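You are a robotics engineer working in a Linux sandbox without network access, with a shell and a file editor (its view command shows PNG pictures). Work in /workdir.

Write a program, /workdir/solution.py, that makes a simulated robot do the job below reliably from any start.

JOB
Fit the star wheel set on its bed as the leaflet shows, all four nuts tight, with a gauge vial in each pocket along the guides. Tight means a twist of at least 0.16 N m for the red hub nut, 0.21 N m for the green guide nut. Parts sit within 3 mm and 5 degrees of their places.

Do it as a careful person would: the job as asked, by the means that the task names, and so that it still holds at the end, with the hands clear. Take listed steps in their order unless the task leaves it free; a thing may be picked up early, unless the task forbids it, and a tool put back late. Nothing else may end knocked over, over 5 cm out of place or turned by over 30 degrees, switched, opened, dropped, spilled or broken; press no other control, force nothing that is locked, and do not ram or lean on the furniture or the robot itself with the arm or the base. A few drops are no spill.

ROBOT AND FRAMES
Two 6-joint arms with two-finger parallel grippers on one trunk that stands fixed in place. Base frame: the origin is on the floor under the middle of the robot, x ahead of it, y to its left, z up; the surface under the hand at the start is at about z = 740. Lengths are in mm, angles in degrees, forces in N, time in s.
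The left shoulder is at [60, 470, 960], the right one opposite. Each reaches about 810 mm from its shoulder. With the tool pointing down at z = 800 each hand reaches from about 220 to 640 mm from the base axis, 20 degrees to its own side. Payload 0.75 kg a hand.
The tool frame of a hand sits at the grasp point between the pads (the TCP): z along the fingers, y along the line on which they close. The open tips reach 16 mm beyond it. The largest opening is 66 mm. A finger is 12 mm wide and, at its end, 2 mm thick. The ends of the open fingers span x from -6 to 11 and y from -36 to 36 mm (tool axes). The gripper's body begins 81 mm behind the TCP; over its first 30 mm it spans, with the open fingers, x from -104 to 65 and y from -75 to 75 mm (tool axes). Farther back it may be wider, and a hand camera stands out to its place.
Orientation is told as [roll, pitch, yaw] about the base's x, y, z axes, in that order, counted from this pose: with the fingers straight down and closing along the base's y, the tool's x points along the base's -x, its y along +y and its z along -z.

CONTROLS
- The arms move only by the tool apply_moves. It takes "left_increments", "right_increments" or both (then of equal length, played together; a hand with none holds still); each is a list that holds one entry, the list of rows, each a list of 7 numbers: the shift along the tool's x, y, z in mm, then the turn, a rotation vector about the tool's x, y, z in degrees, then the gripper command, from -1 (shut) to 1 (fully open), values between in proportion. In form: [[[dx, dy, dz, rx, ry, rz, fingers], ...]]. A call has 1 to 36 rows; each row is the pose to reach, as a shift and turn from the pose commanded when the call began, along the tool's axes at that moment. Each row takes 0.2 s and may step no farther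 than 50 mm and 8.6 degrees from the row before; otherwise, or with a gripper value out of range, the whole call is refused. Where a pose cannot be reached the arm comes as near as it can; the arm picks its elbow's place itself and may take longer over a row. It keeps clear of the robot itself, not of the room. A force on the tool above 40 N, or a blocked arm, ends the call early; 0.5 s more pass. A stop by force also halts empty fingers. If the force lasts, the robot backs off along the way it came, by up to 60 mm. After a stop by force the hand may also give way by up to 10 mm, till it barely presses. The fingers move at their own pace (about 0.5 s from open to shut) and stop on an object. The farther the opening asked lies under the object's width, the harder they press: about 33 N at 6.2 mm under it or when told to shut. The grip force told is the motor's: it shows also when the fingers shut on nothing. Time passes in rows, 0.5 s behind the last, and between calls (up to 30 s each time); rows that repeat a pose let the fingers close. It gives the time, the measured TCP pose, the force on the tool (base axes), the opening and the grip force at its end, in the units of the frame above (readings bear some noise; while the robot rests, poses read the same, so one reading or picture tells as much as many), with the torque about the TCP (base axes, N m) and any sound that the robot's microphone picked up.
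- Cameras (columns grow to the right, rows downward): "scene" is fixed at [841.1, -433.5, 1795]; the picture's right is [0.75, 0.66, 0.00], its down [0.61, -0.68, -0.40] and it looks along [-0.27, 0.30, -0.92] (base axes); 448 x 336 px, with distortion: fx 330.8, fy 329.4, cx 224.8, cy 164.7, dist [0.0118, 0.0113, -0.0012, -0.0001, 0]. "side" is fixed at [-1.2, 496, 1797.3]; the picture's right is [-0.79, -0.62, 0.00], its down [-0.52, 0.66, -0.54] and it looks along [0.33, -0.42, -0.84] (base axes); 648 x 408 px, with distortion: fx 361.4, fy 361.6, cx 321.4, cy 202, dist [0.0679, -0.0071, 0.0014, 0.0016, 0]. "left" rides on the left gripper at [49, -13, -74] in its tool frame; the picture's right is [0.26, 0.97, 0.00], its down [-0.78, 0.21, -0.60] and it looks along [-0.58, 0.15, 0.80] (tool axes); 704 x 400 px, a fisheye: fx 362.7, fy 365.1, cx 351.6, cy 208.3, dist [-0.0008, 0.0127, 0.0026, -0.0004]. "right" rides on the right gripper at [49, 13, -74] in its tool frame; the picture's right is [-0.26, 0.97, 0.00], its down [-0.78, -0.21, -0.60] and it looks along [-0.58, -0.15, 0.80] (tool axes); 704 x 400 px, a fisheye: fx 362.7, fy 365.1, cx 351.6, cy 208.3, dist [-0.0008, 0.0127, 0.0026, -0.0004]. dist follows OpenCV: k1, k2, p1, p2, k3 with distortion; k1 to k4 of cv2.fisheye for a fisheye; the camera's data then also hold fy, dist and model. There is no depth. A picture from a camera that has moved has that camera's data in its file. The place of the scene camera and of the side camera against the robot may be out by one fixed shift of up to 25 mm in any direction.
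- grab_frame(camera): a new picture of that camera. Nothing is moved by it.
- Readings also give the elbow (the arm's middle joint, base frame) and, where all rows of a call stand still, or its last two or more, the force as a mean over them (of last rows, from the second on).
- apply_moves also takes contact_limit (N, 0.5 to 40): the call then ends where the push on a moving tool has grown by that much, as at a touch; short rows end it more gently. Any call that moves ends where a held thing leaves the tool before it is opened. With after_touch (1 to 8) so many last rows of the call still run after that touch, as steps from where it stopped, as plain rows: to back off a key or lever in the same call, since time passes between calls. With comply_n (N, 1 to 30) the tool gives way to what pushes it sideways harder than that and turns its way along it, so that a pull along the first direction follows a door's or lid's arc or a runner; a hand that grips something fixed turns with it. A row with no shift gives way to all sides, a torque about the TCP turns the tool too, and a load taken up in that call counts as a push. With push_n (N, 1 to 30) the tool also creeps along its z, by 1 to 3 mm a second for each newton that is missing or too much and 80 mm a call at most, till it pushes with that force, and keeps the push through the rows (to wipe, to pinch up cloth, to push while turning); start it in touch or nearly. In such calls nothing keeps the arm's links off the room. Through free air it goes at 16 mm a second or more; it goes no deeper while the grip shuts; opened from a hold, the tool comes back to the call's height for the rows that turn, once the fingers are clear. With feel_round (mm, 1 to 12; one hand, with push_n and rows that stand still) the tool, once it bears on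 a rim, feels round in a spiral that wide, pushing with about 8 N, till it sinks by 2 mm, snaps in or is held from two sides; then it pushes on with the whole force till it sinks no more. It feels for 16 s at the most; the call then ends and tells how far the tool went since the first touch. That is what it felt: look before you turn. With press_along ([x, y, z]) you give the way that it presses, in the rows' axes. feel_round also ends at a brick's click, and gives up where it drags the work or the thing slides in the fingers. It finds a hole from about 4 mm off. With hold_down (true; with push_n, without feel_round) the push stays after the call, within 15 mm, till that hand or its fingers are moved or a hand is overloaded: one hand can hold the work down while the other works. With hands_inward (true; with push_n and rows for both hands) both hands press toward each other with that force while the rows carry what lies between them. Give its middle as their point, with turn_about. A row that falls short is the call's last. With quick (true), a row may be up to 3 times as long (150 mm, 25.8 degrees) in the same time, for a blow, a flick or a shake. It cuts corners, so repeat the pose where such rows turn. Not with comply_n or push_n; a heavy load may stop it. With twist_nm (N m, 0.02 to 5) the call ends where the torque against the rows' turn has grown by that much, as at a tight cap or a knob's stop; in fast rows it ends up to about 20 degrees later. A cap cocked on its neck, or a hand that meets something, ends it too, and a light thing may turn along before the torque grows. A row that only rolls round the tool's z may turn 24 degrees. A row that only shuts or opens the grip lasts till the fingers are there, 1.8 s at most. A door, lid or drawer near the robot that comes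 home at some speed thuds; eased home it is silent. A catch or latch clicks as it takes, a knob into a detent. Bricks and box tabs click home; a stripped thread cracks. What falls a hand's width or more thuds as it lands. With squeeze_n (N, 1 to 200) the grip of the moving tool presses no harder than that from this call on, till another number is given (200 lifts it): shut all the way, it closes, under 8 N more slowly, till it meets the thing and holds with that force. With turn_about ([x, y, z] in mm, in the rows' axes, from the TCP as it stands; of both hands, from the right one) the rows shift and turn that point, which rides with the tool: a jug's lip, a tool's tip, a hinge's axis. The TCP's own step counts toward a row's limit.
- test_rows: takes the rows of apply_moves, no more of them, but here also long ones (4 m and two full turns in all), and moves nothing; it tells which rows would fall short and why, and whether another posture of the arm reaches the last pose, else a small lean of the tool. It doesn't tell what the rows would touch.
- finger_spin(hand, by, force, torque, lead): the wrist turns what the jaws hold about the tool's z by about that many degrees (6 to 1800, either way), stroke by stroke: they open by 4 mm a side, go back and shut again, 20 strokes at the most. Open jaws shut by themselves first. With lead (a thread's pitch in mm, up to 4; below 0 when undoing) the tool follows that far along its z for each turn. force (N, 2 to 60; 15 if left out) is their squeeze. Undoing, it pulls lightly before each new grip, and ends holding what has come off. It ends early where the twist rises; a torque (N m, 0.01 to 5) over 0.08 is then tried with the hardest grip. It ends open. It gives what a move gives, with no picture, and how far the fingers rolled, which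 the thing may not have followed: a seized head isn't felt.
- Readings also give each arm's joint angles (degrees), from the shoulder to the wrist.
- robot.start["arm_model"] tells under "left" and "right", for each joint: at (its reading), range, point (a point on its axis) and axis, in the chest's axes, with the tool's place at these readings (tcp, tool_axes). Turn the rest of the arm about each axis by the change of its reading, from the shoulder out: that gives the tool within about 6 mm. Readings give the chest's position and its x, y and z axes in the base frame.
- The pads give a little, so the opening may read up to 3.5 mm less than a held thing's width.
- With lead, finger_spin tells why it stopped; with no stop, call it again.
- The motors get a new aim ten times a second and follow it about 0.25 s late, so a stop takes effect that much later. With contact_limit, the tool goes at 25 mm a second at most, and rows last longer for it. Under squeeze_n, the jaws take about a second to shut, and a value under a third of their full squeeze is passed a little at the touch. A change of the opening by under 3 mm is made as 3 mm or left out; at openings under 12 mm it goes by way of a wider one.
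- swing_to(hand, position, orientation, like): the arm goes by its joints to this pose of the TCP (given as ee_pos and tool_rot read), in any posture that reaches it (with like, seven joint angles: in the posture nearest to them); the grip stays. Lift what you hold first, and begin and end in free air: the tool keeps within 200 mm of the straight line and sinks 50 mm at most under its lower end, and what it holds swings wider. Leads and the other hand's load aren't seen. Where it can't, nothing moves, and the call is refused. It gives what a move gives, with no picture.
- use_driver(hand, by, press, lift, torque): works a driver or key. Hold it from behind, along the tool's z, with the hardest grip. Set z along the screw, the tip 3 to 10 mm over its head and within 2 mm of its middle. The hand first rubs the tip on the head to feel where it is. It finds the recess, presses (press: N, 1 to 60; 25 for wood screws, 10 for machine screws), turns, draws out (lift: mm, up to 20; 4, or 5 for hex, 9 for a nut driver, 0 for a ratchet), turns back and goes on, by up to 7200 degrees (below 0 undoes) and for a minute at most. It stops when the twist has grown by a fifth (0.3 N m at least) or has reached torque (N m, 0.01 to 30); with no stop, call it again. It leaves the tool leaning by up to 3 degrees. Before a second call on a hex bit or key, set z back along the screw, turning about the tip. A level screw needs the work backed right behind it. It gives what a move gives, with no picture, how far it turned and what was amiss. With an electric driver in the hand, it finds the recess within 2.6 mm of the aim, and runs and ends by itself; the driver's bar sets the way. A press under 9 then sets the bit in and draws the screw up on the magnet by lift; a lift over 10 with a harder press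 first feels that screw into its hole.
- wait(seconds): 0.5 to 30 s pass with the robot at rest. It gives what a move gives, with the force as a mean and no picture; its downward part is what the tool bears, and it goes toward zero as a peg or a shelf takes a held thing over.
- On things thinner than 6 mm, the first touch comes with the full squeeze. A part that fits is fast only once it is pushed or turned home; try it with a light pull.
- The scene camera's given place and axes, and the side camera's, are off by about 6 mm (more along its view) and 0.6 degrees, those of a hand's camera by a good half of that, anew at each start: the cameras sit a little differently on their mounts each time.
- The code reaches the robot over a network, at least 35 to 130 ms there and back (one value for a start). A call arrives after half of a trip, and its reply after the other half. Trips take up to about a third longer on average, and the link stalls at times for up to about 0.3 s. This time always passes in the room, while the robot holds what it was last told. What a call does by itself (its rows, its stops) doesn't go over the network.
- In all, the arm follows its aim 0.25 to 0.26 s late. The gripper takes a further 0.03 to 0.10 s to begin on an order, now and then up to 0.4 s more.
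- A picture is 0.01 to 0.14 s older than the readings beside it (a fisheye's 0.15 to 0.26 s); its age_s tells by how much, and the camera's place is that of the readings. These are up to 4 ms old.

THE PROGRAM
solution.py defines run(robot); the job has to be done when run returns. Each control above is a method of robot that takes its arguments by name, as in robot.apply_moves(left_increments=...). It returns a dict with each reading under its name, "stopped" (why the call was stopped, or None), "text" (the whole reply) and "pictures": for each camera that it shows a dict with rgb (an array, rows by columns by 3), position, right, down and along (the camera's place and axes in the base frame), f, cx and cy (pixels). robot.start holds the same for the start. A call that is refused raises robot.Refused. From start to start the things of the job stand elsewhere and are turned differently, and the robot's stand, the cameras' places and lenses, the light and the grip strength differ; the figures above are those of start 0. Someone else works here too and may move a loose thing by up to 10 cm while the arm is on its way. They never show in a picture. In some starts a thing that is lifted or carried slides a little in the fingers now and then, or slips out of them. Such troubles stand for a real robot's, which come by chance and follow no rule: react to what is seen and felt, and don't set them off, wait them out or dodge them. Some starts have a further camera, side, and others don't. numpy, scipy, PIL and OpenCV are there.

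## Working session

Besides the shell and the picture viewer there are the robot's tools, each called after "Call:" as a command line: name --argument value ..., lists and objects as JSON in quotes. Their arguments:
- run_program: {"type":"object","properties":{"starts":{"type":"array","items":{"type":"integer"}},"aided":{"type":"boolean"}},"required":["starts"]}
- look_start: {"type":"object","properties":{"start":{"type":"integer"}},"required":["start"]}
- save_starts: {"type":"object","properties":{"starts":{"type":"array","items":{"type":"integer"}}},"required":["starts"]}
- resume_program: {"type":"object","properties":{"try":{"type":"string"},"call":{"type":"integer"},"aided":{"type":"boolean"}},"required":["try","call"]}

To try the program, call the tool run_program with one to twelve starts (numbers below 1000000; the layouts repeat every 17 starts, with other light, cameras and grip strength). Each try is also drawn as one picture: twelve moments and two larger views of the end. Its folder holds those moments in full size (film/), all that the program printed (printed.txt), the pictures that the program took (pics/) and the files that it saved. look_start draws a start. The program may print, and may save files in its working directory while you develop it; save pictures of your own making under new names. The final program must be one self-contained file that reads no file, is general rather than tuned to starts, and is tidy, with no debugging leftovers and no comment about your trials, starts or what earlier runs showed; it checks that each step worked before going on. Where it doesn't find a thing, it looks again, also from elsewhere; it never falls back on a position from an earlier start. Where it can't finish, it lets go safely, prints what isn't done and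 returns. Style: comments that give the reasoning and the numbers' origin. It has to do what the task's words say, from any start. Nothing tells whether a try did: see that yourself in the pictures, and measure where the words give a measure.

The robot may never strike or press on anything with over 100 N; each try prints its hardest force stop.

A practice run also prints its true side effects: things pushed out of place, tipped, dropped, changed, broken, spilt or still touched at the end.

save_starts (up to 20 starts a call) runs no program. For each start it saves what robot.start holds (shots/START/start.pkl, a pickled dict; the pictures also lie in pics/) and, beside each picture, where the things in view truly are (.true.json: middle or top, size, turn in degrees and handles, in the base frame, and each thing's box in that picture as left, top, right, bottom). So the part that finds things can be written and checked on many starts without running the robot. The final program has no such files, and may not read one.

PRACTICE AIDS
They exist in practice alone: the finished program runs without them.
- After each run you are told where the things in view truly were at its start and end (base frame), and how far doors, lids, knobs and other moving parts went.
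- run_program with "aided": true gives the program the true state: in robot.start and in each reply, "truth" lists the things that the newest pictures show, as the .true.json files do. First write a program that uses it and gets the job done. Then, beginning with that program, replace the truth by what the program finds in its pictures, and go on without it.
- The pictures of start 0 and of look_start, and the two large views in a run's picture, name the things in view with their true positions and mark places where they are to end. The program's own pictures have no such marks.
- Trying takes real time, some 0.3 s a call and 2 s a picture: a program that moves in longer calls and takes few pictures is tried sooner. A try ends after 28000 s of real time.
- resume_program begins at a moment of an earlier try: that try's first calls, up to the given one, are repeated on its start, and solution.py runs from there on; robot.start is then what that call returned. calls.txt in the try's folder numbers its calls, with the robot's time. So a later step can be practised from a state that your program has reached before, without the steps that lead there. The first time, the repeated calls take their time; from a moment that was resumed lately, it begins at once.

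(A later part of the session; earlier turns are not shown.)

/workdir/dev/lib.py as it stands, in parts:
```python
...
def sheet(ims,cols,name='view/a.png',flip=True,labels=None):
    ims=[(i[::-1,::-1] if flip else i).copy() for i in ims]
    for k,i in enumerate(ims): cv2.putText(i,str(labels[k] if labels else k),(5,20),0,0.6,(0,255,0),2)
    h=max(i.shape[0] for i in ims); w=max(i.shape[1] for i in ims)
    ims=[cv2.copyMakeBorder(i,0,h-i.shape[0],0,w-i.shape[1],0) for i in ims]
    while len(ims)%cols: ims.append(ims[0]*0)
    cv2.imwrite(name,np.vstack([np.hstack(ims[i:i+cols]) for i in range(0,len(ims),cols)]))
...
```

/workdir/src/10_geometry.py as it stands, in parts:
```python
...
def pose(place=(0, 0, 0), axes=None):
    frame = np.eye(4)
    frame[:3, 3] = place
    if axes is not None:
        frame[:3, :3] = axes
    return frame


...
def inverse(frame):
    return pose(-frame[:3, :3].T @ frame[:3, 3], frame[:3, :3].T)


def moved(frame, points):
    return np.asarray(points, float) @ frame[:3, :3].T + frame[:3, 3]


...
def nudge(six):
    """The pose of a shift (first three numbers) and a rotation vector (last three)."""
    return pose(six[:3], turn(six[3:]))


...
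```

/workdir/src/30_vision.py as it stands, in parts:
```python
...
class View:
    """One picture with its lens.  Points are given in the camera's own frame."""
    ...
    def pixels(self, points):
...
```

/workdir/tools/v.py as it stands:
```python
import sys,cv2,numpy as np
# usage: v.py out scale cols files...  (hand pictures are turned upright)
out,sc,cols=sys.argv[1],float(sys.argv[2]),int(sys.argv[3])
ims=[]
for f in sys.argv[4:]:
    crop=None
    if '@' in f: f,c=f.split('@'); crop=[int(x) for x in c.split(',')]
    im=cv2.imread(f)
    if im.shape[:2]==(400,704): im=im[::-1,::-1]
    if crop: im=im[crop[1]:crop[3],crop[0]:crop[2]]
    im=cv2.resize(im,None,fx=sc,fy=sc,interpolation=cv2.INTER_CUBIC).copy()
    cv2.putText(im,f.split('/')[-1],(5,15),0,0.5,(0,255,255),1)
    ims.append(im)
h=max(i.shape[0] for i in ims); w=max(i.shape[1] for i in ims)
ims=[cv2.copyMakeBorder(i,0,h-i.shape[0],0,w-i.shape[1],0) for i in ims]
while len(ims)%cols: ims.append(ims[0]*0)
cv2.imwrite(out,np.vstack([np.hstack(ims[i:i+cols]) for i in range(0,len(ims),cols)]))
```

Call:
run_program --starts '[1,2,3]'

```text
start 1: the program ran to its end; ended at 137 s after 158 calls; force stops 0; side effects: none; picture: runs/009_start1/film.png
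truly, at the start (base frame, mm): shaft collar middle [330.0, -290.0, 746.0], turned 137.0 degrees; star wheel middle [684.0, -182.0, 751.0], turned -77.0 degrees; curved guide middle [564.0, 340.0, 745.0], turned -103.0 degrees; star wheel middle [659.0, -345.0, 751.0], turned 87.0 degrees; curved guide middle [720.0, 317.0, 745.0], turned -89.0 degrees; post spacer middle [465.0, -166.0, 746.0], turned -22.0 degrees; post spacer middle [396.0, -176.0, 746.0], turned -40.0 degrees; post spacer middle [531.0, -227.0, 746.0], turned -9.0 degrees; gauge vial middle [443.0, 139.0, 771.0], turned -119.0 degrees; gauge vial middle [528.0, -161.0, 771.0], turned -26.0 degrees; gauge vial middle [459.0, -94.0, 771.0], turned 80.0 degrees; gauge vial middle [404.0, -380.0, 771.0], turned -99.0 degrees; red hub nut middle [466.0, 20.0, 753.0], turned 56.0 degrees; green guide nut middle [325.0, 211.0, 753.0], turned -92.0 degrees; green guide nut middle [356.0, -52.0, 753.0], turned -117.0 degrees; green guide nut middle [372.0, 361.0, 753.0], turned 166.0 degrees
truly, at the end (base frame, mm): shaft collar middle [330.0, -290.0, 746.0], turned 137.0 degrees; star wheel middle [684.0, -182.0, 751.0], turned -77.0 degrees; curved guide middle [564.0, 340.0, 745.0], turned -103.0 degrees; star wheel middle [659.0, -345.0, 751.0], turned 87.0 degrees; curved guide middle [720.0, 317.0, 745.0], turned -89.0 degrees; post spacer middle [465.0, -166.0, 746.0], turned -22.0 degrees; post spacer middle [396.0, -176.0, 746.0], turned -40.0 degrees; post spacer middle [531.0, -227.0, 746.0], turned -9.0 degrees; gauge vial middle [443.0, 139.0, 771.0], turned -119.0 degrees; gauge vial middle [528.0, -161.0, 771.0], turned -26.0 degrees; gauge vial middle [459.0, -94.0, 771.0], turned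 80.0 degrees; gauge vial middle [404.0, -380.0, 771.0], turned -99.0 degrees; red hub nut middle [466.0, 20.0, 753.0], turned 56.0 degrees; green guide nut middle [325.0, 211.0, 753.0], turned -92.0 degrees; green guide nut middle [356.0, -52.0, 753.0], turned -117.0 degrees; green guide nut middle [372.0, 361.0, 753.0], turned 166.0 degrees
3  0.53 -0.15 -0.79  0.26] perr [ -2.9  -1.  -10.7] f [1.2 2.4 1.3] tq [-4. 13.  4.] w 66.1 
bed        t=88.7 q [46.43 63.93 25.7  -2.69 75.38 12.24] c-q [ 0.14 -2.61  0.16 -0.07 -0.34  0.22] perr [ -2.5  -4.6 -29. ] f [6.4 6.1 0.1] tq [-1.  7.  0.] w 66.1 
bed        t=90.8 q [49.62 55.95 32.79 -5.47 82.71 17.32] c-q [ 0.07 -2.71 -0.28 -0.08 -0.18  0.07] perr [ -2.4  -3.5 -30.8] f [-2.1 -1.7 -2.5] tq [  8. -11.  -2.] w 66.1 
bed        t=93.3 q [ 53.07  49.05  54.5  -11.99  58.31  42.84] c-q [ 0.13 -3.09  0.18 -0.37 -0.45  0.32] perr [ -2.9  -4.8 -33.2] f [ 6.   7.4 -1.5] tq [-9. 12. -3.] w 66.1 
bed        t=95.5 q [52.28 40.57 66.76 -8.01 56.79 33.54] c-q [-0.16 -2.82 -0.09  0.18  0.04 -0.37] perr [ -3.3  -2.4 -29.2] f [ 4.6  4.2 -2.4] tq [ 5. -9.  1.] w 66.1 
bed        t=97.7 q [ 55.74  38.37  79.09 -21.89  42.49  35.34] c-q [ 0.16 -2.8  -0.08 -0.12 -0.09  0.23] perr [ -2.2  -5.8 -28.8] f [ 2.9  5.6 -1. ] tq [-6.  6. -6.] w 66.1 
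bed        t=99.8 q [ 54.42  32.09  85.   -18.57  38.61  42.94] c-q [-0.21 -2.75  0.17  0.13 -0.52  0.02] perr [ -3.6  -2.6 -26.6] f [ 4.2  5.4 -1. ] tq [-10.   0.   0.] w 66.1 
bed        t=102.0 q [ 49.86  29.56  91.76 -13.41  27.67  24.42] c-q [-0.07 -2.69  0.15 -0.53 -0.27  0.41] perr [ -3.4  -2.1 -26.1] f [ 3.8  4.9 -1.6] tq [-9.  5.  0.] w 66.1 
bed        t=104.3 q [ 48.91  37.04  75.9  -13.2   39.27  17.41] c-q [-0.12 -0.36 -0.56 -0.01 -0.13 -0.14] perr [-3.3 -2.  -7.7] f [-3.  -3.6  0.2] tq [ 6. -5.  2.] w 66.1 
bed        t=106.6 q [44.06 41.53 65.07 -0.59 52.97  9.74] c-q [-0.11 -0.42 -0.76  0.2   0.29 -0.03] perr [-2.7 -1.8 -8.8] f [-5.4 -4.9  0.3] tq [  6. -10.   2.] w 66.1 
bed        t=108.8 q [43.56 34.49 74.08  2.3  52.79 -3.9 ] c-q [-0.22 -2.89  0.2   0.4  -0.53 -0.27] perr [ -3.4  -1.7 -28.2] f [ 4.4  4.  -0.3] tq [-9.  7.  1.] w 66.1 
bed        t=113.4 q [ 32.42  50.9   41.08  11.04  77.57 -45.81] c-q [-0.11 -0.23 -0.48  0.2   0.   -0.02] perr [-2.  -0.6 -5.4] f [-0.6 -0.3  1.7] tq [-7.  9. -2.] w 66.1 
bed        t=115.8 q [ 26.56  44.11  61.92  26.43  64.8  -61.89] c-q [-0.15 -2.98  0.11  0.51 -0.21 -0.41] perr [ -4.1  -1.8 -30.3] f [ 7.   4.2 -1.5] tq [-7. 10.  3.] w 66.1 
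bed        t=117.9 q [ 31.92  44.89  61.9   24.74  53.89 -54.78] c-q [ 0.09 -0.46 -0.29  0.2  -0.16  0.24] perr [-1.5 -2.4 -7.2] f [-2.2 -0.8  0.8] tq [0. 9. 5.] w 66.1 
bed        t=123.2 q [51.8  59.51 26.23 -7.3  80.62 49.01] c-q [ 0.19  0.05 -1.13 -0.22  0.48  0.1 ] perr [-0.1 -2.1 -5.9] f [-2.3 -1.7  1.5] tq [0. 5. 6.] w 66.1

start 2: the program ran to its end; ended at 143 s after 160 calls; force stops 0; side effects: none; picture: runs/009_start2/film.png
truly, at the start (base frame, mm): shaft collar middle [372.0, -394.0, 746.0], turned 147.0 degrees; star wheel middle [702.0, -208.0, 751.0], turned -75.0 degrees; curved guide middle [572.0, 274.0, 745.0], turned -92.0 degrees; star wheel middle [672.0, -354.0, 751.0], turned -141.0 degrees; curved guide middle [725.0, 305.0, 745.0], turned -89.0 degrees; post spacer middle [560.0, -148.0, 746.0], turned -178.0 degrees; post spacer middle [474.0, -159.0, 746.0], turned 88.0 degrees; post spacer middle [514.0, -270.0, 746.0], turned 13.0 degrees; gauge vial middle [520.0, -207.0, 771.0], turned -124.0 degrees; gauge vial middle [353.0, 273.0, 771.0], turned 54.0 degrees; gauge vial middle [387.0, -216.0, 771.0], turned -93.0 degrees; gauge vial middle [516.0, -435.0, 771.0], turned 109.0 degrees; red hub nut middle [382.0, 88.0, 753.0], turned -94.0 degrees; green guide nut middle [405.0, 445.0, 753.0], turned -54.0 degrees; green guide nut middle [468.0, 64.0, 753.0], turned -7.0 degrees; green guide nut middle [349.0, 193.0, 753.0], turned -72.0 degrees
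truly, at the end (base frame, mm): shaft collar middle [372.0, -394.0, 746.0], turned 147.0 degrees; star wheel middle [702.0, -208.0, 751.0], turned -75.0 degrees; curved guide middle [572.0, 274.0, 745.0], turned -92.0 degrees; star wheel middle [672.0, -354.0, 751.0], turned -141.0 degrees; curved guide middle [725.0, 305.0, 745.0], turned -89.0 degrees; post spacer middle [560.0, -148.0, 746.0], turned -178.0 degrees; post spacer middle [474.0, -159.0, 746.0], turned 88.0 degrees; post spacer middle [514.0, -270.0, 746.0], turned 13.0 degrees; gauge vial middle [520.0, -207.0, 771.0], turned -124.0 degrees; gauge vial middle [353.0, 273.0, 771.0], turned 54.0 degrees; gauge vial middle [387.0, -216.0, 771.0], turned -93.0 degrees; gauge vial middle [516.0, -435.0, 771.0], turned 109.0 degrees; red hub nut middle [382.0, 88.0, 753.0], turned -94.0 degrees; green guide nut middle [405.0, 445.0, 753.0], turned -54.0 degrees; green guide nut middle [468.0, 64.0, 753.0], turned -7.0 degrees; green guide nut middle [349.0, 193.0, 753.0], turned -72.0 degrees
-9.5] f [-4.8 -6.7 -1.6] tq [14. -5.  3.] w 66.0 
bed        t=96.6 q [51.13 55.01 36.61 -8.09 75.6  30.91] c-q [-0.05 -0.17 -1.29 -0.15  0.35 -0.28] perr [-3.  -2.  -9.5] f [-3.7 -4.2  0.7] tq [-7.  5. -2.] w 66.0 
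bed        t=99.0 q [ 64.98  57.9   29.89 -23.79  79.79  55.93] c-q [ 0.14 -0.43 -1.06 -0.43  0.4   0.19] perr [ -0.8  -2.1 -11.4] f [-0.5 -2.7  0.6] tq [-4.  3.  0.] w 66.0 
bed        t=101.3 q [ 62.57  57.21  43.21 -30.34  69.41  61.02] c-q [ 0.02 -3.07  0.03 -0.68 -0.13  0.53] perr [ -4.1  -4.3 -34.4] f [ 4.6  8.7 -0.2] tq [-14.   8.  -4.] w 66.0 
bed        t=103.5 q [ 65.75  53.95  44.22 -25.72  74.35  59.01] c-q [ 0.16 -3.17  0.2  -0.24  0.01 -0.09] perr [ -0.7  -3.9 -32.7] f [ 3.4  7.5 -1.3] tq [ 6. -6.  8.] w 66.0 
bed        t=105.7 q [ 61.71  54.69  43.6  -24.21  63.42  62.02] c-q [-0.1  -0.4  -0.6  -0.05 -0.29  0.21] perr [-2.8 -2.7 -8.6] f [-3.1 -4.4  0.5] tq [-14.   4.  -5.] w 66.0 
bed        t=110.7 q [ 42.03  39.43  52.62   1.79  77.5  -13.31] c-q [-0.03 -0.59 -0.28 -0.06 -0.17 -0.06] perr [-1.6 -0.8 -7.7] f [-1.8 -2.3 -0.8] tq [ 2. -1. -2.] w 66.0 
bed        t=113.0 q [ 39.4   39.47  59.16  10.12  68.08 -16.01] c-q [-0.07 -1.03 -0.01  0.04 -0.34 -0.11] perr [ -1.9  -0.7 -10.8] f [2.6 2.2 1.1] tq [-11.   9.  -1.] w 66.0 
bed        t=115.3 q [ 36.99  36.69  69.46   9.02  56.86 -24.27] c-q [-0.15 -2.82 -0.06  0.01 -0.26 -0.09] perr [ -4.  -1. -29.] f [ 5.5  5.4 -0.3] tq [-11.  11.  -2.] w 66.0 
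bed        t=117.5 q [ 38.87  33.17  75.8   10.23  54.88 -26.57] c-q [ 0.12 -2.78  0.01  0.21 -0.24 -0.39] perr [ -1.6  -3.4 -27.3] f [ 6.   4.1 -0.8] tq [-7.  9.  6.] w 66.0 
bed        t=119.9 q [ 28.86  41.04  56.15  15.81  71.13 -50.6 ] c-q [-0.1  -0.27 -0.87  0.28  0.37  0.06] perr [-2.1 -1.1 -7.9] f [-7.4 -3.7 -0.7] tq [  4. -11.  -4.] w 66.0 
bed        t=122.2 q [ 28.52  41.24  65.09  24.51  62.29 -57.49] c-q [-0.12 -1.66  0.25  0.38 -0.52 -0.29] perr [ -2.8  -0.9 -16. ] f [3.4 1.9 0. ] tq [-10.   9.   7.] w 66.0 
bed        t=124.8 q [ 31.09  51.24  48.09  15.82  67.88 -59.17] c-q [ 0.11 -0.32 -1.01 -0.03  0.38  0.07] perr [-2.  -2.7 -9.2] f [-6.9 -4.5 -0.1] tq [ 10. -10.  -5.] w 66.0 
bed        t=127.2 q [ 37.16  48.52  52.07   8.33  68.58 -30.28] c-q [ 0.1  -2.88 -0.34 -0.14  0.1   0.25] perr [ -3.6  -3.5 -32.1] f [ 7.7  5.5 -0.7] tq [-5. 14.  3.] w 66.0 
bed        t=129.4 q [ 38.93  52.73  45.3    9.11  64.39 -18.46] c-q [ 0.11 -0.72 -0.19  0.15 -0.47  0.17] perr [-1.6 -3.4 -9.8] f [-6.6 -6.  -0.4] tq [ 0. -5. -2.] w 66.0

start 3: the program ran to its end; ended at 133 s after 156 calls; force stops 0; side effects: none; picture: runs/009_start3/film.png
truly, at the start (base frame, mm): shaft collar middle [350.0, -188.0, 746.0], turned -24.0 degrees; star wheel middle [615.0, -187.0, 751.0], turned -76.0 degrees; curved guide middle [490.0, 297.0, 745.0], turned -86.0 degrees; star wheel middle [674.0, -350.0, 751.0], turned 1.0 degrees; curved guide middle [667.0, 314.0, 745.0], turned -92.0 degrees; post spacer middle [292.0, -312.0, 746.0], turned -12.0 degrees; post spacer middle [429.0, -412.0, 746.0], turned -59.0 degrees; post spacer middle [322.0, -269.0, 746.0], turned 36.0 degrees; gauge vial middle [365.0, 157.0, 771.0], turned 9.0 degrees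; gauge vial middle [410.0, 104.0, 771.0], turned 149.0 degrees; gauge vial middle [394.0, -10.0, 771.0], turned -22.0 degrees; gauge vial middle [445.0, -95.0, 771.0], turned -76.0 degrees; red hub nut middle [389.0, -110.0, 753.0], turned 179.0 degrees; green guide nut middle [349.0, 236.0, 753.0], turned -129.0 degrees; green guide nut middle [302.0, 83.0, 753.0], turned -86.0 degrees; green guide nut middle [411.0, 448.0, 753.0], turned -67.0 degrees
truly, at the end (base frame, mm): shaft collar middle [350.0, -188.0, 746.0], turned -24.0 degrees; star wheel middle [615.0, -187.0, 751.0], turned -76.0 degrees; curved guide middle [490.0, 297.0, 745.0], turned -86.0 degrees; star wheel middle [674.0, -350.0, 751.0], turned 1.0 degrees; curved guide middle [667.0, 314.0, 745.0], turned -92.0 degrees; post spacer middle [292.0, -312.0, 746.0], turned -12.0 degrees; post spacer middle [429.0, -412.0, 746.0], turned -59.0 degrees; post spacer middle [322.0, -269.0, 746.0], turned 36.0 degrees; gauge vial middle [365.0, 157.0, 771.0], turned 9.0 degrees; gauge vial middle [410.0, 104.0, 771.0], turned 149.0 degrees; gauge vial middle [394.0, -10.0, 771.0], turned -22.0 degrees; gauge vial middle [445.0, -95.0, 771.0], turned -76.0 degrees; red hub nut middle [389.0, -110.0, 753.0], turned 179.0 degrees; green guide nut middle [349.0, 236.0, 753.0], turned -129.0 degrees; green guide nut middle [302.0, 83.0, 753.0], turned -86.0 degrees; green guide nut middle [411.0, 448.0, 753.0], turned -67.0 degrees
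  6.6 -0.6] tq [-14.   9.  -2.] w 66.0 
bed        t=84.1 q [ 52.11  37.48  79.99 -18.58  36.7   29.43] c-q [-0.04 -2.84 -0.01 -0.29 -0.23  0.29] perr [ -4.   -3.9 -29.7] f [ 3.9  5.1 -1.1] tq [-11.   8.  -5.] w 66.0 
bed        t=86.6 q [45.4  46.48 53.38 -2.17 64.39  1.31] c-q [-0.12 -0.18 -1.27  0.17  0.63 -0.24] perr [-3.  -1.9 -9. ] f [-5.1 -5.5  0.3] tq [  5. -10.  -3.] w 66.0 
bed        t=88.8 q [ 40.73  43.72  57.4    5.42  68.18 -15.19] c-q [-0.18 -2.87 -0.21  0.24  0.49 -0.33] perr [ -2.5  -0.8 -30.2] f [ 5.3  5.4 -1.6] tq [  7. -14.  -3.] w 66.0 
bed        t=91.1 q [ 41.04  43.74  63.62   7.81  51.12 -19.86] c-q [ 0.16 -2.11  0.2   0.07 -0.61 -0.23] perr [ -2.1  -4.1 -22.2] f [ 3.8  3.4 -0.1] tq [-7. 10.  4.] w 66.0 
bed        t=93.2 q [ 39.61  41.05  70.66   9.11  48.65 -21.31] c-q [-0.1  -2.93 -0.09  0.09 -0.17  0.24] perr [ -5.1  -3.  -31.1] f [ 6.   6.  -1.4] tq [-11.   7.   4.] w 66.0 
bed        t=95.4 q [ 37.3   37.22  81.58  19.3   34.77 -37.32] c-q [-0.2  -2.88  0.09  0.6  -0.24 -0.53] perr [ -5.1  -2.4 -29.6] f [ 5.2  4.7 -1.2] tq [-7.  8.  2.] w 66.0 
bed        t=97.9 q [ 24.79  36.88  71.41  29.39  59.21 -65.98] c-q [-0.13 -0.97 -0.88  0.4   0.36 -0.32] perr [ -3.8  -1.8 -15.1] f [-5.3 -1.2 -1.7] tq [ -3. -10.  -6.] w 66.0 
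bed        t=100.4 q [ 32.7   49.55  41.62  10.92  74.69 -44.39] c-q [ 0.09 -0.42 -0.79  0.1   0.11  0.07] perr [-1.4 -2.5 -9.3] f [-7.7 -5.6 -2.5] tq [  9. -10.  -2.] w 66.0 
bed        t=105.3 q [49.31 51.98 43.06 -9.89 69.89 29.93] c-q [ 0.09 -0.36 -0.37 -0.04 -0.05  0.1 ] perr [-0.6 -2.1 -6.2] f [-2.4 -2.8  0.3] tq [ 3. -6.  0.] w 66.0 
bed        t=107.5 q [ 55.9   53.14  35.88 -13.08  77.95  46.32] c-q [ 0.07 -0.15 -1.58 -0.22  0.81  0.07] perr [ -1.4  -1.9 -10.8] f [-3.4 -4.3 -1.1] tq [ 5. -5.  2.] w 66.0 
bed        t=109.8 q [ 54.9   53.24  46.94 -17.81  64.4   47.42] c-q [-0.11 -3.05 -0.15 -0.36 -0.16  0.28] perr [ -5.1  -3.5 -34.9] f [ 6.5  9.3 -0.8] tq [-10.   8.  -4.] w 66.0 
bed        t=112.0 q [ 61.72  51.53  55.99 -29.51  59.56  62.28] c-q [ 0.18 -3.26  0.5  -0.76 -0.62  0.51] perr [ -2.6  -6.  -33.4] f [ 5.1  8.4 -1.4] tq [-10.   7.  -4.] w 66.0 
bed        t=116.6 q [ 60.44  60.38  20.37 -17.99  85.87  58.31] c-q [-0.06 -0.01 -0.89 -0.12  0.28  0.12] perr [-1.5 -0.4 -5.4] f [-0.3  1.2  1.6] tq [-11.   8.   0.] w 66.0 
bed        t=118.7 q [ 60.9   66.63  18.29 -24.37  80.76  54.21] c-q [ 0.16 -0.82  0.21 -0.48 -0.71  0.19] perr [-1.1 -3.  -9.3] f [-2.3 -4.1  1.6] tq [-10.   7.  -8.] w 66.0
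```

```bash
ls /workdir/runs
```

```text
002_start1
003_start0
004_start0
005_start0
006_start0
007_start0
008_start0
009_start1
009_start2
009_start3
```

```bash
cd /workdir; cat > dev/t2.py <<'E'
exec(open('dev/lib.py').read())
L=pickle.load(open('runs/009_start1/log.pkl','rb'))
G=[e for e in L if e['tag']=='grip' and e['side']=='left']
ims=[(255*(e['pic']['rgb'][...,::-1]/255.)**.55).astype(np.uint8) for e in G]
sheet([ims[i] for i in (4,1,2,3)],2,labels=[G[i]['w'] for i in (4,1,2,3)])
E
python dev/t2.py; python tools/v.py view/b.png 1 2 $(ls runs/007_start0/pics/*right.png | tail -3)
```

```text
(no output)
```

View /workdir/view/a.png

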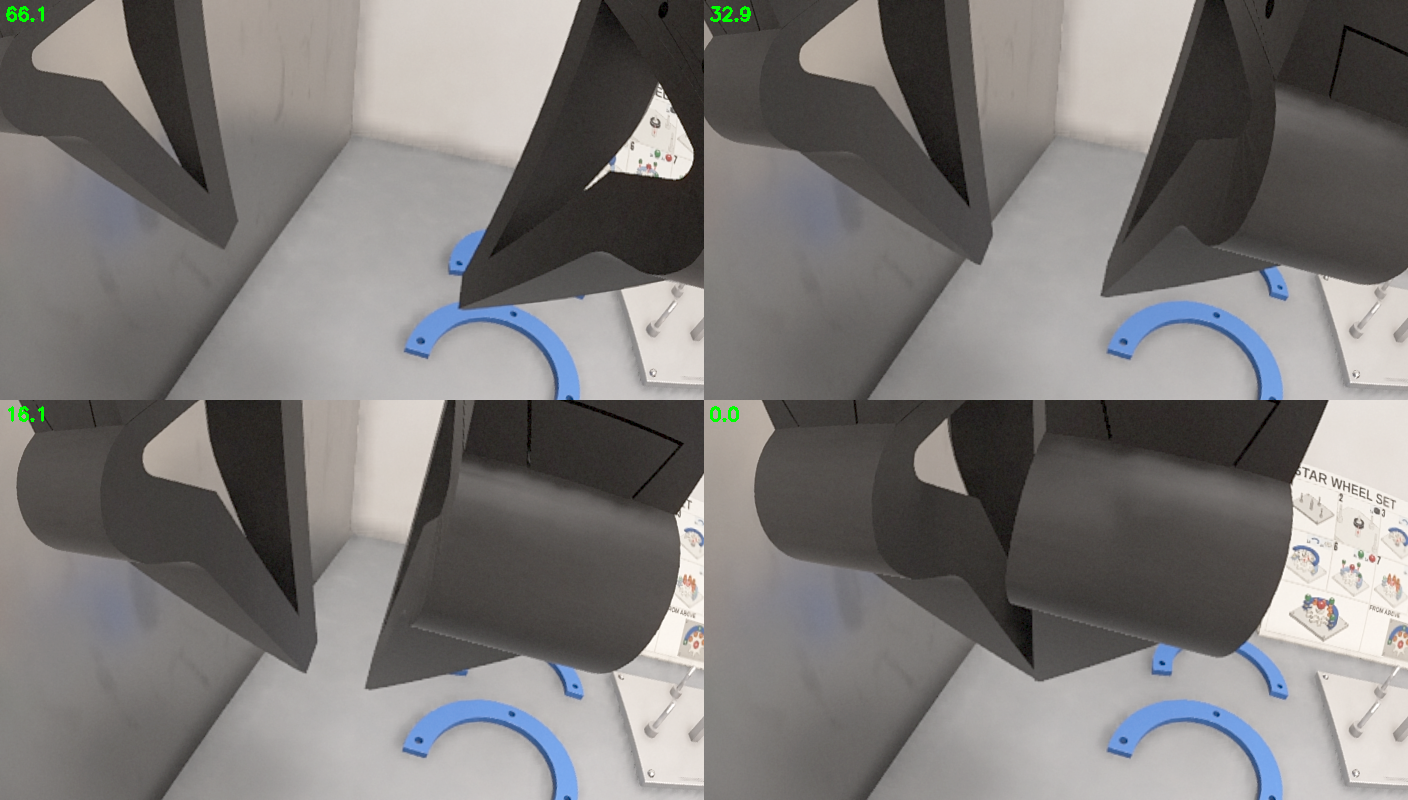

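View /workdir/view/b.png

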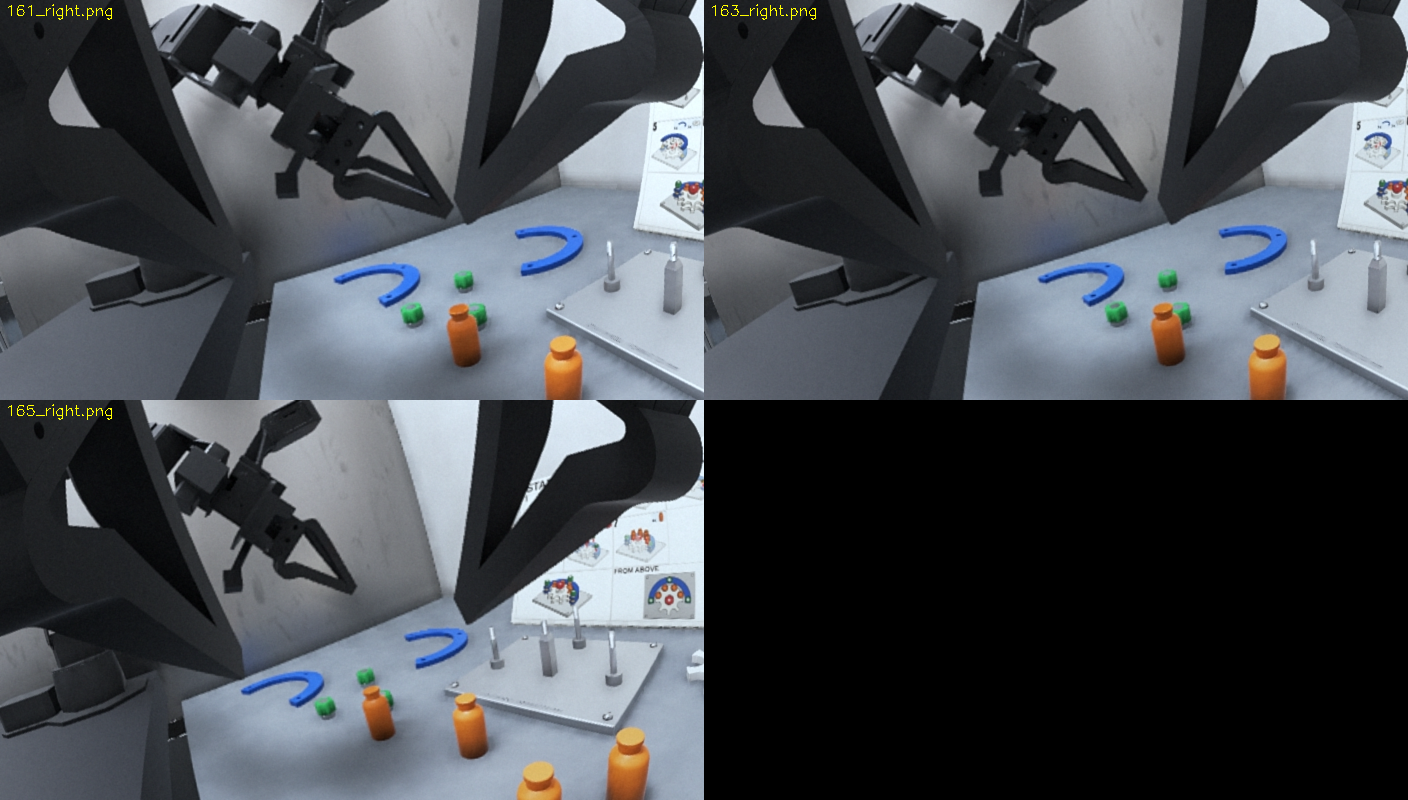

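```bash
cd /workdir; cat > dev/t2.py <<'E'
exec(open('dev/lib.py').read()); exec(open('dev/kin.py').read())
from scipy.optimize import least_squares
from scipy.ndimage import map_coordinates
data=[]
for s in (1,2,3):
    L=pickle.load(open(f'runs/009_start{s}/log.pkl','rb'))
    for side in ('left','right'):
        G=[e for e in L if e['tag']=='grip' and e['side']==side]
        vs=[]
        for e in G:
            v=View(e['pic']); g=v.smooth.mean(2)
            g4=cv2.resize(g,None,fx=3,fy=3,interpolation=cv2.INTER_CUBIC)
            lo=cv2.erode(g4,np.ones((15,15))); hi=cv2.dilate(g4,np.ones((15,15)))
            edge=(hi-lo>35)&(lo<50)
            m=np.where(edge,g4<(lo+hi)/2,g4<55).astype(np.uint8)
            sd=(cv2.distanceTransform(1-m,cv2.DIST_L2,5)-cv2.distanceTransform(m,cv2.DIST_L2,5))/3
            vs.append((v,sd,e['w']))
        M=inverse(pose(e['p'],e['R']))@v.told
        print(s,side,M[:3,3],M[:3,2],v.focal,v.centre)
        data.append((side,M,vs))
# stations z,xlo,xhi,yin,yout
S0=np.array([[15.3,-.4,8.8,.4,2.4],[-40.6,-30,20.5,5.3,16],[-48,-33,27,6,20],[-55,-35,30.5,6.6,21],[-62,-30,30,7.2,22],[-68,-25,25,7.8,22],[-80,-20,14,9,24]])
def rings(S,w,sg): return np.array([[(x0,sg*(w/2+yi),z),(x1,sg*(w/2+yi),z),(x1,sg*(w/2+yo),z),(x0,sg*(w/2+yo),z)] for z,x0,x1,yi,yo in S])
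def samples(S,w):
    out=[]
    for sg in (-1,1):
        r=rings(S,w,sg)
        for k in range(len(r)-1):
            t=np.linspace(0,1,30 if k==0 else 5)[:,None,None]; out.append((r[k]*(1-t)+r[k+1]*t).reshape(-1,3))
        for k in range(len(r)):
            t=np.linspace(0,1,6)[:,None,None]; out.append((r[k]*(1-t)+np.roll(r[k],1,0)*t).reshape(-1,3))
    return np.vstack(out)
def mask(v,C,S,w,sc=2):
    m=np.zeros((400*sc,704*sc),np.uint8)
    for sg in (-1,1):
        r=rings(S,w,sg); r=np.concatenate([r[k]+(r[k+1]-r[k])*np.linspace(0,1,8 if k==0 else 2,endpoint=False)[:,None,None] for k in range(len(r)-1)]+[r[-1:]])
        r=np.concatenate([r+(np.roll(r,1,1)-r)*t for t in np.linspace(0,1,6,endpoint=False)],1).reshape(len(r),6,4,3)
        for k in range(len(r)-1):
            for j in range(4):
                px=v.pixels(moved(inverse(C),r[k:k+2,:,j].reshape(-1,3))); nx=v.pixels(moved(inverse(C),r[k:k+2,0,j-1]))
                poly=np.vstack([px[:6],nx[:1],nx[1:],px[6:][::-1]])
                cv2.fillPoly(m,[np.round(((poly+.5)*sc-.5)*16).astype(np.int32)],1,shift=4)
    return m
S=S0.copy(); X6=np.zeros((len(data),6))
for it in range(6):
    sel=[]
    for (side,M,vs),x in zip(data,X6):
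        C=M@nudge(x); ss=[]
        for v,sd,w in vs:
            m=mask(v,C,S,w); d=cv2.distanceTransform(m,cv2.DIST_L2,3); px=v.pixels(moved(inverse(C),samples(S,w)))
            ok=((px>4)&(px<v.size-5)).all(1); i=np.clip(np.round((px+.5)*2-.5).astype(int),0,[1407,799]); ok&=d[i[:,1],i[:,0]]<2.1; ss.append(ok)
        sel.append(ss)
    def res(p):
        S=p[:S0.size].reshape(S0.shape); X=p[S0.size:].reshape(-1,6); out=[((S-S0)/np.array([[.05,3,3,3,.5]]+[[2,15,5,3,8]]*(len(S0)-1))).ravel()*.3,(X/[2,2,3,.35,.35,.35]).ravel()*.7]
        for (side,M,vs),x,ss in zip(data,X,sel):
            Ci=inverse(M@nudge(x))
            for (v,sd,w),ok in zip(vs,ss):
                P=samples(S,w)[ok]; px=(v.pixels(moved(Ci,P))+.5)*3-.5
                out.append(map_coordinates(sd,px.T[::-1],order=1,mode='nearest')*np.where(P[:,2]>-38,1,.25))
        return np.concatenate(out)
    r=least_squares(res,np.r_[S.ravel(),X6.ravel()],loss='soft_l1' if it<2 else 'cauchy',f_scale=[4,2,2,1,1,.7][it],max_nfev=10,diff_step=None,x_scale=1.)
    S=r.x[:S0.size].reshape(S0.shape); X6=r.x[S0.size:].reshape(-1,6); print(it,np.median(np.abs(r.fun)))
print(S); print(X6)
ims=[]
for k,j in ((0,4),(0,1),(0,2),(3,0)):
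    side,M,vs=data[k]; v,sd,w=vs[j]; m=mask(v,M@nudge(X6[k]),S,w,1); im=(255*(v.rgb[...,::-1]/255.)**.6).astype(np.uint8).copy()
    im[(m-cv2.erode(m,np.ones((3,3))))>0]=(0,0,255); ims.append(im)
sheet(ims,2)
E
time python dev/t2.py
```

```text
1 left [ 47.77 -12.26 -74.36] [-0.58  0.15  0.8 ] [362.7 365.1] [351.6 208.3]
1 right [ 49.21  12.68 -73.87] [-0.58 -0.15  0.8 ] [362.7 365.1] [351.6 208.3]
2 left [ 48.42 -13.6  -74.74] [-0.58  0.15  0.8 ] [362.7 365.1] [351.6 208.3]
2 right [ 48.37  13.12 -73.47] [-0.58 -0.15  0.8 ] [362.7 365.1] [351.6 208.3]
3 left [ 48.43 -13.69 -74.9 ] [-0.58  0.15  0.8 ] [362.7 365.1] [351.6 208.3]
3 right [ 48.39  13.46 -73.28] [-0.58 -0.15  0.8 ] [362.7 365.1] [351.6 208.3]
0 1.021403729915619
1 0.6811156272888184
2 0.5047265291213989
3 0.902510404586792
4 0.4521722346544266
5 1.1592193841934204
[[  13.91   -0.27    9.58   -0.07    0.75]
 [ -37.09  -21.9    18.44    5.55   23.92]
 [ -44.19  -19.94   23.99    3.86   23.17]
 [ -49.23  -26.94   26.94    9.64   24.69]
 [ -63.97   71.73   18.77    6.99   25.76]
 [ 146.98  -81.89 -133.86    7.81 -284.83]
 [  14.18  -10.66    9.44    0.33    0.54]]
[[-3.14  4.85  3.19  1.16  0.28  0.23]
 [-5.83  4.41  0.12  1.32  0.82  0.06]
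 [ 2.23  3.19 -1.26  0.8   0.29 -0.07]
 [ 1.06  1.15  3.5   0.89 -0.38 -0.34]
 [ 0.11  0.75 -7.48  0.75  0.54  0.15]
 [-1.55 -2.44  0.01  1.05  0.42  0.32]]
real	0m44.733s
user	0m49.228s
sys	0m0.428s
```

View /workdir/view/a.png

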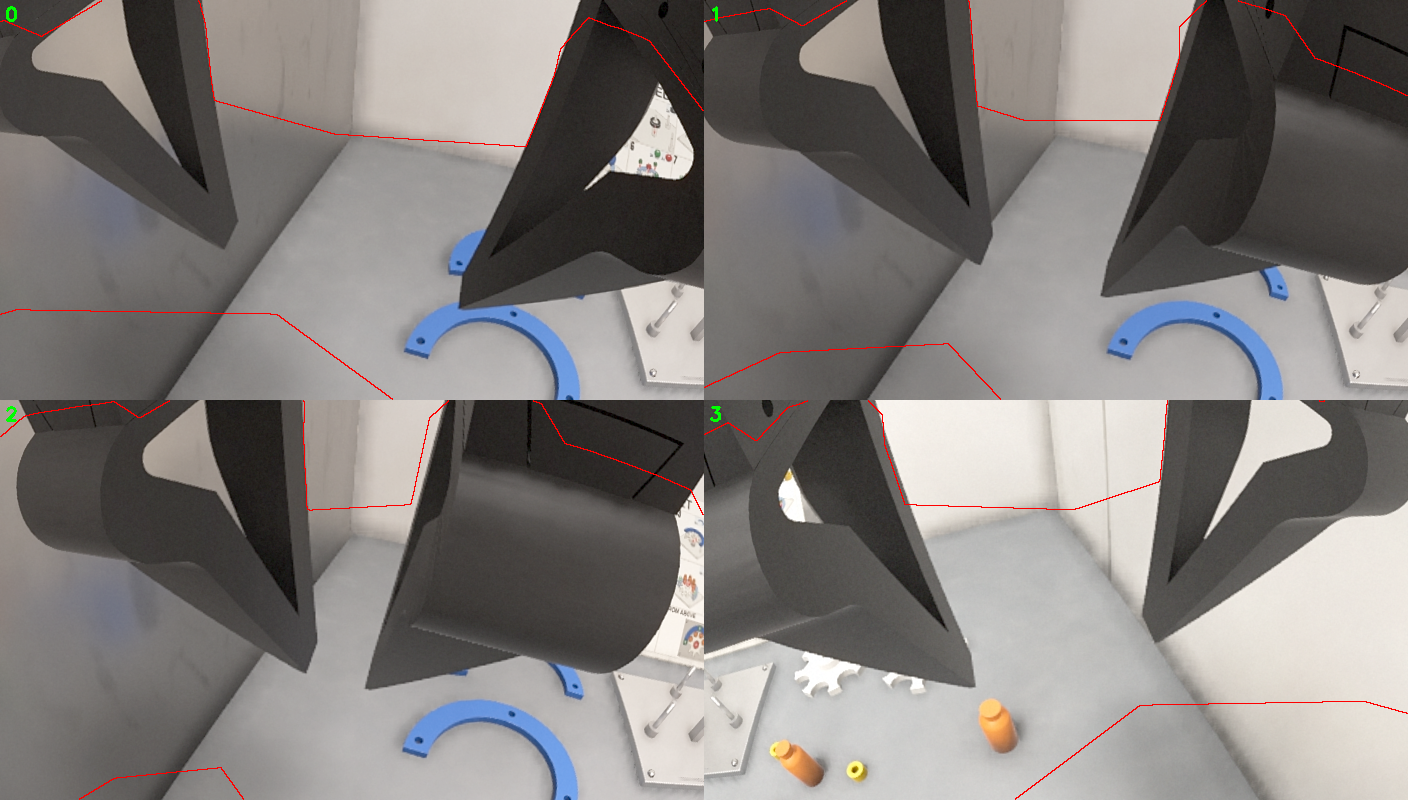

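```bash
cd /workdir; python - <<'E'
s=open('dev/t2.py').read()
a=s.index('S=S0.copy()'); b=s.index('print(S); print(X6)')
new='''S0=np.array([[15.3,-.4,8.8,.4,2.4],[-38,-22,20,5.1,16],[-46,-26,25,5.8,20],[-53,-30,30,6.5,21],[-60,-33,31,7.1,22],[-67,-33,27,7.8,22],[-80,-33,14,9,24]])
S=S0.copy(); X6=np.zeros((len(data),6))
for it in range(12):
    sel=[]
    for (side,M,vs),x in zip(data,X6):
        C=M@nudge(x); ss=[]
        for v,sd,w in vs:
            m=mask(v,C,S,w); d=cv2.distanceTransform(m,cv2.DIST_L2,3); P=samples(S,w); px=v.pixels(moved(inverse(C),P))
            ok=((px>4)&(px<v.size-5)).all(1); i=np.clip(np.round((px+.5)*2-.5).astype(int),0,[1407,799]); ok&=d[i[:,1],i[:,0]]<2.1
            ok&=(P[:,2]>-36)|((it>4)&(P[:,0]>15)&(P[:,2]>-69)); ss.append(ok)
        sel.append(ss)
    sig=np.array([[.02,2,2,2,.3],[.02,10,3,2,6]]+[[.02,1,3,1,4]]*(len(S0)-2))
    def res(p):
        S=p[:S0.size].reshape(S0.shape); X=p[S0.size:].reshape(-1,6); out=[((S-S0)/sig).ravel()*3,(X/[2,2,3,.35,.35,.35]).ravel()*3]
        for (side,M,vs),x,ss in zip(data,X,sel):
            Ci=inverse(M@nudge(x))
            for (v,sd,w),ok in zip(vs,ss):
                P=samples(S,w)[ok]; px=(v.pixels(moved(Ci,P))+.5)*3-.5
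                out.append(map_coordinates(sd,px.T[::-1],order=1,mode='nearest')*np.where(P[:,2]>-37,1,.2))
        return np.concatenate(out)
    p=np.r_[S.ravel(),X6.ravel()]; n=len(p); r=res(p); J=np.stack([(res(p+.15*e)-res(p-.15*e))/.3 for e in np.eye(n)],1)
    c=[15,10,8,5,3,3,2,2,1,1,.7,.7][it]; w=1/(1+(r/c)**2)**2; w[:n]=1; w[n:]*=1/max(1,c/2)**2
    p-=np.clip(np.linalg.solve((J.T*w)@J,(J.T*w)@r),-3,3)
    S=p[:S0.size].reshape(S0.shape); X6=p[S0.size:].reshape(-1,6); print(it,np.percentile(np.abs(r[n:]),[50,75,90]))
'''
open('dev/t2.py','w').write(s[:a]+new+s[b:])
E
time python dev/t2.py | tail -22
```

```text
3 [0.75 1.38 2.55]
4 [0.63 1.13 2.32]
5 [0.59 1.29 2.78]
6 [0.51 1.15 2.46]
7 [0.49 1.15 2.44]
8 [0.47 1.14 2.41]
9 [0.46 1.15 2.51]
10 [0.46 1.14 2.55]
11 [0.46 1.15 2.69]
[[ 15.3   -1.7    8.31   0.25   2.  ]
 [-38.   -19.85  19.81   5.09  22.36]
 [-46.   -26.    25.51   5.55  19.96]
 [-53.   -30.    30.34   6.51  19.97]
 [-60.   -33.    29.18   7.15  23.11]
 [-67.   -33.    25.25   7.87  22.7 ]
 [-80.   -33.    14.     9.    24.  ]]
[[-2.71  3.26  2.33 -0.12  0.01 -0.17]
 [-4.15  3.09 -1.9   0.18 -0.3   0.18]
 [ 2.52  2.28 -2.58 -0.23  0.13 -0.26]
 [ 0.74  0.49  1.74  0.06  0.12 -0.06]
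 [ 0.76 -0.16 -8.67  0.13  0.18 -0.11]
 [-0.9  -3.13 -1.72  0.28  0.1   0.55]]
real	0m26.829s
user	0m27.868s
sys	0m0.442s
```

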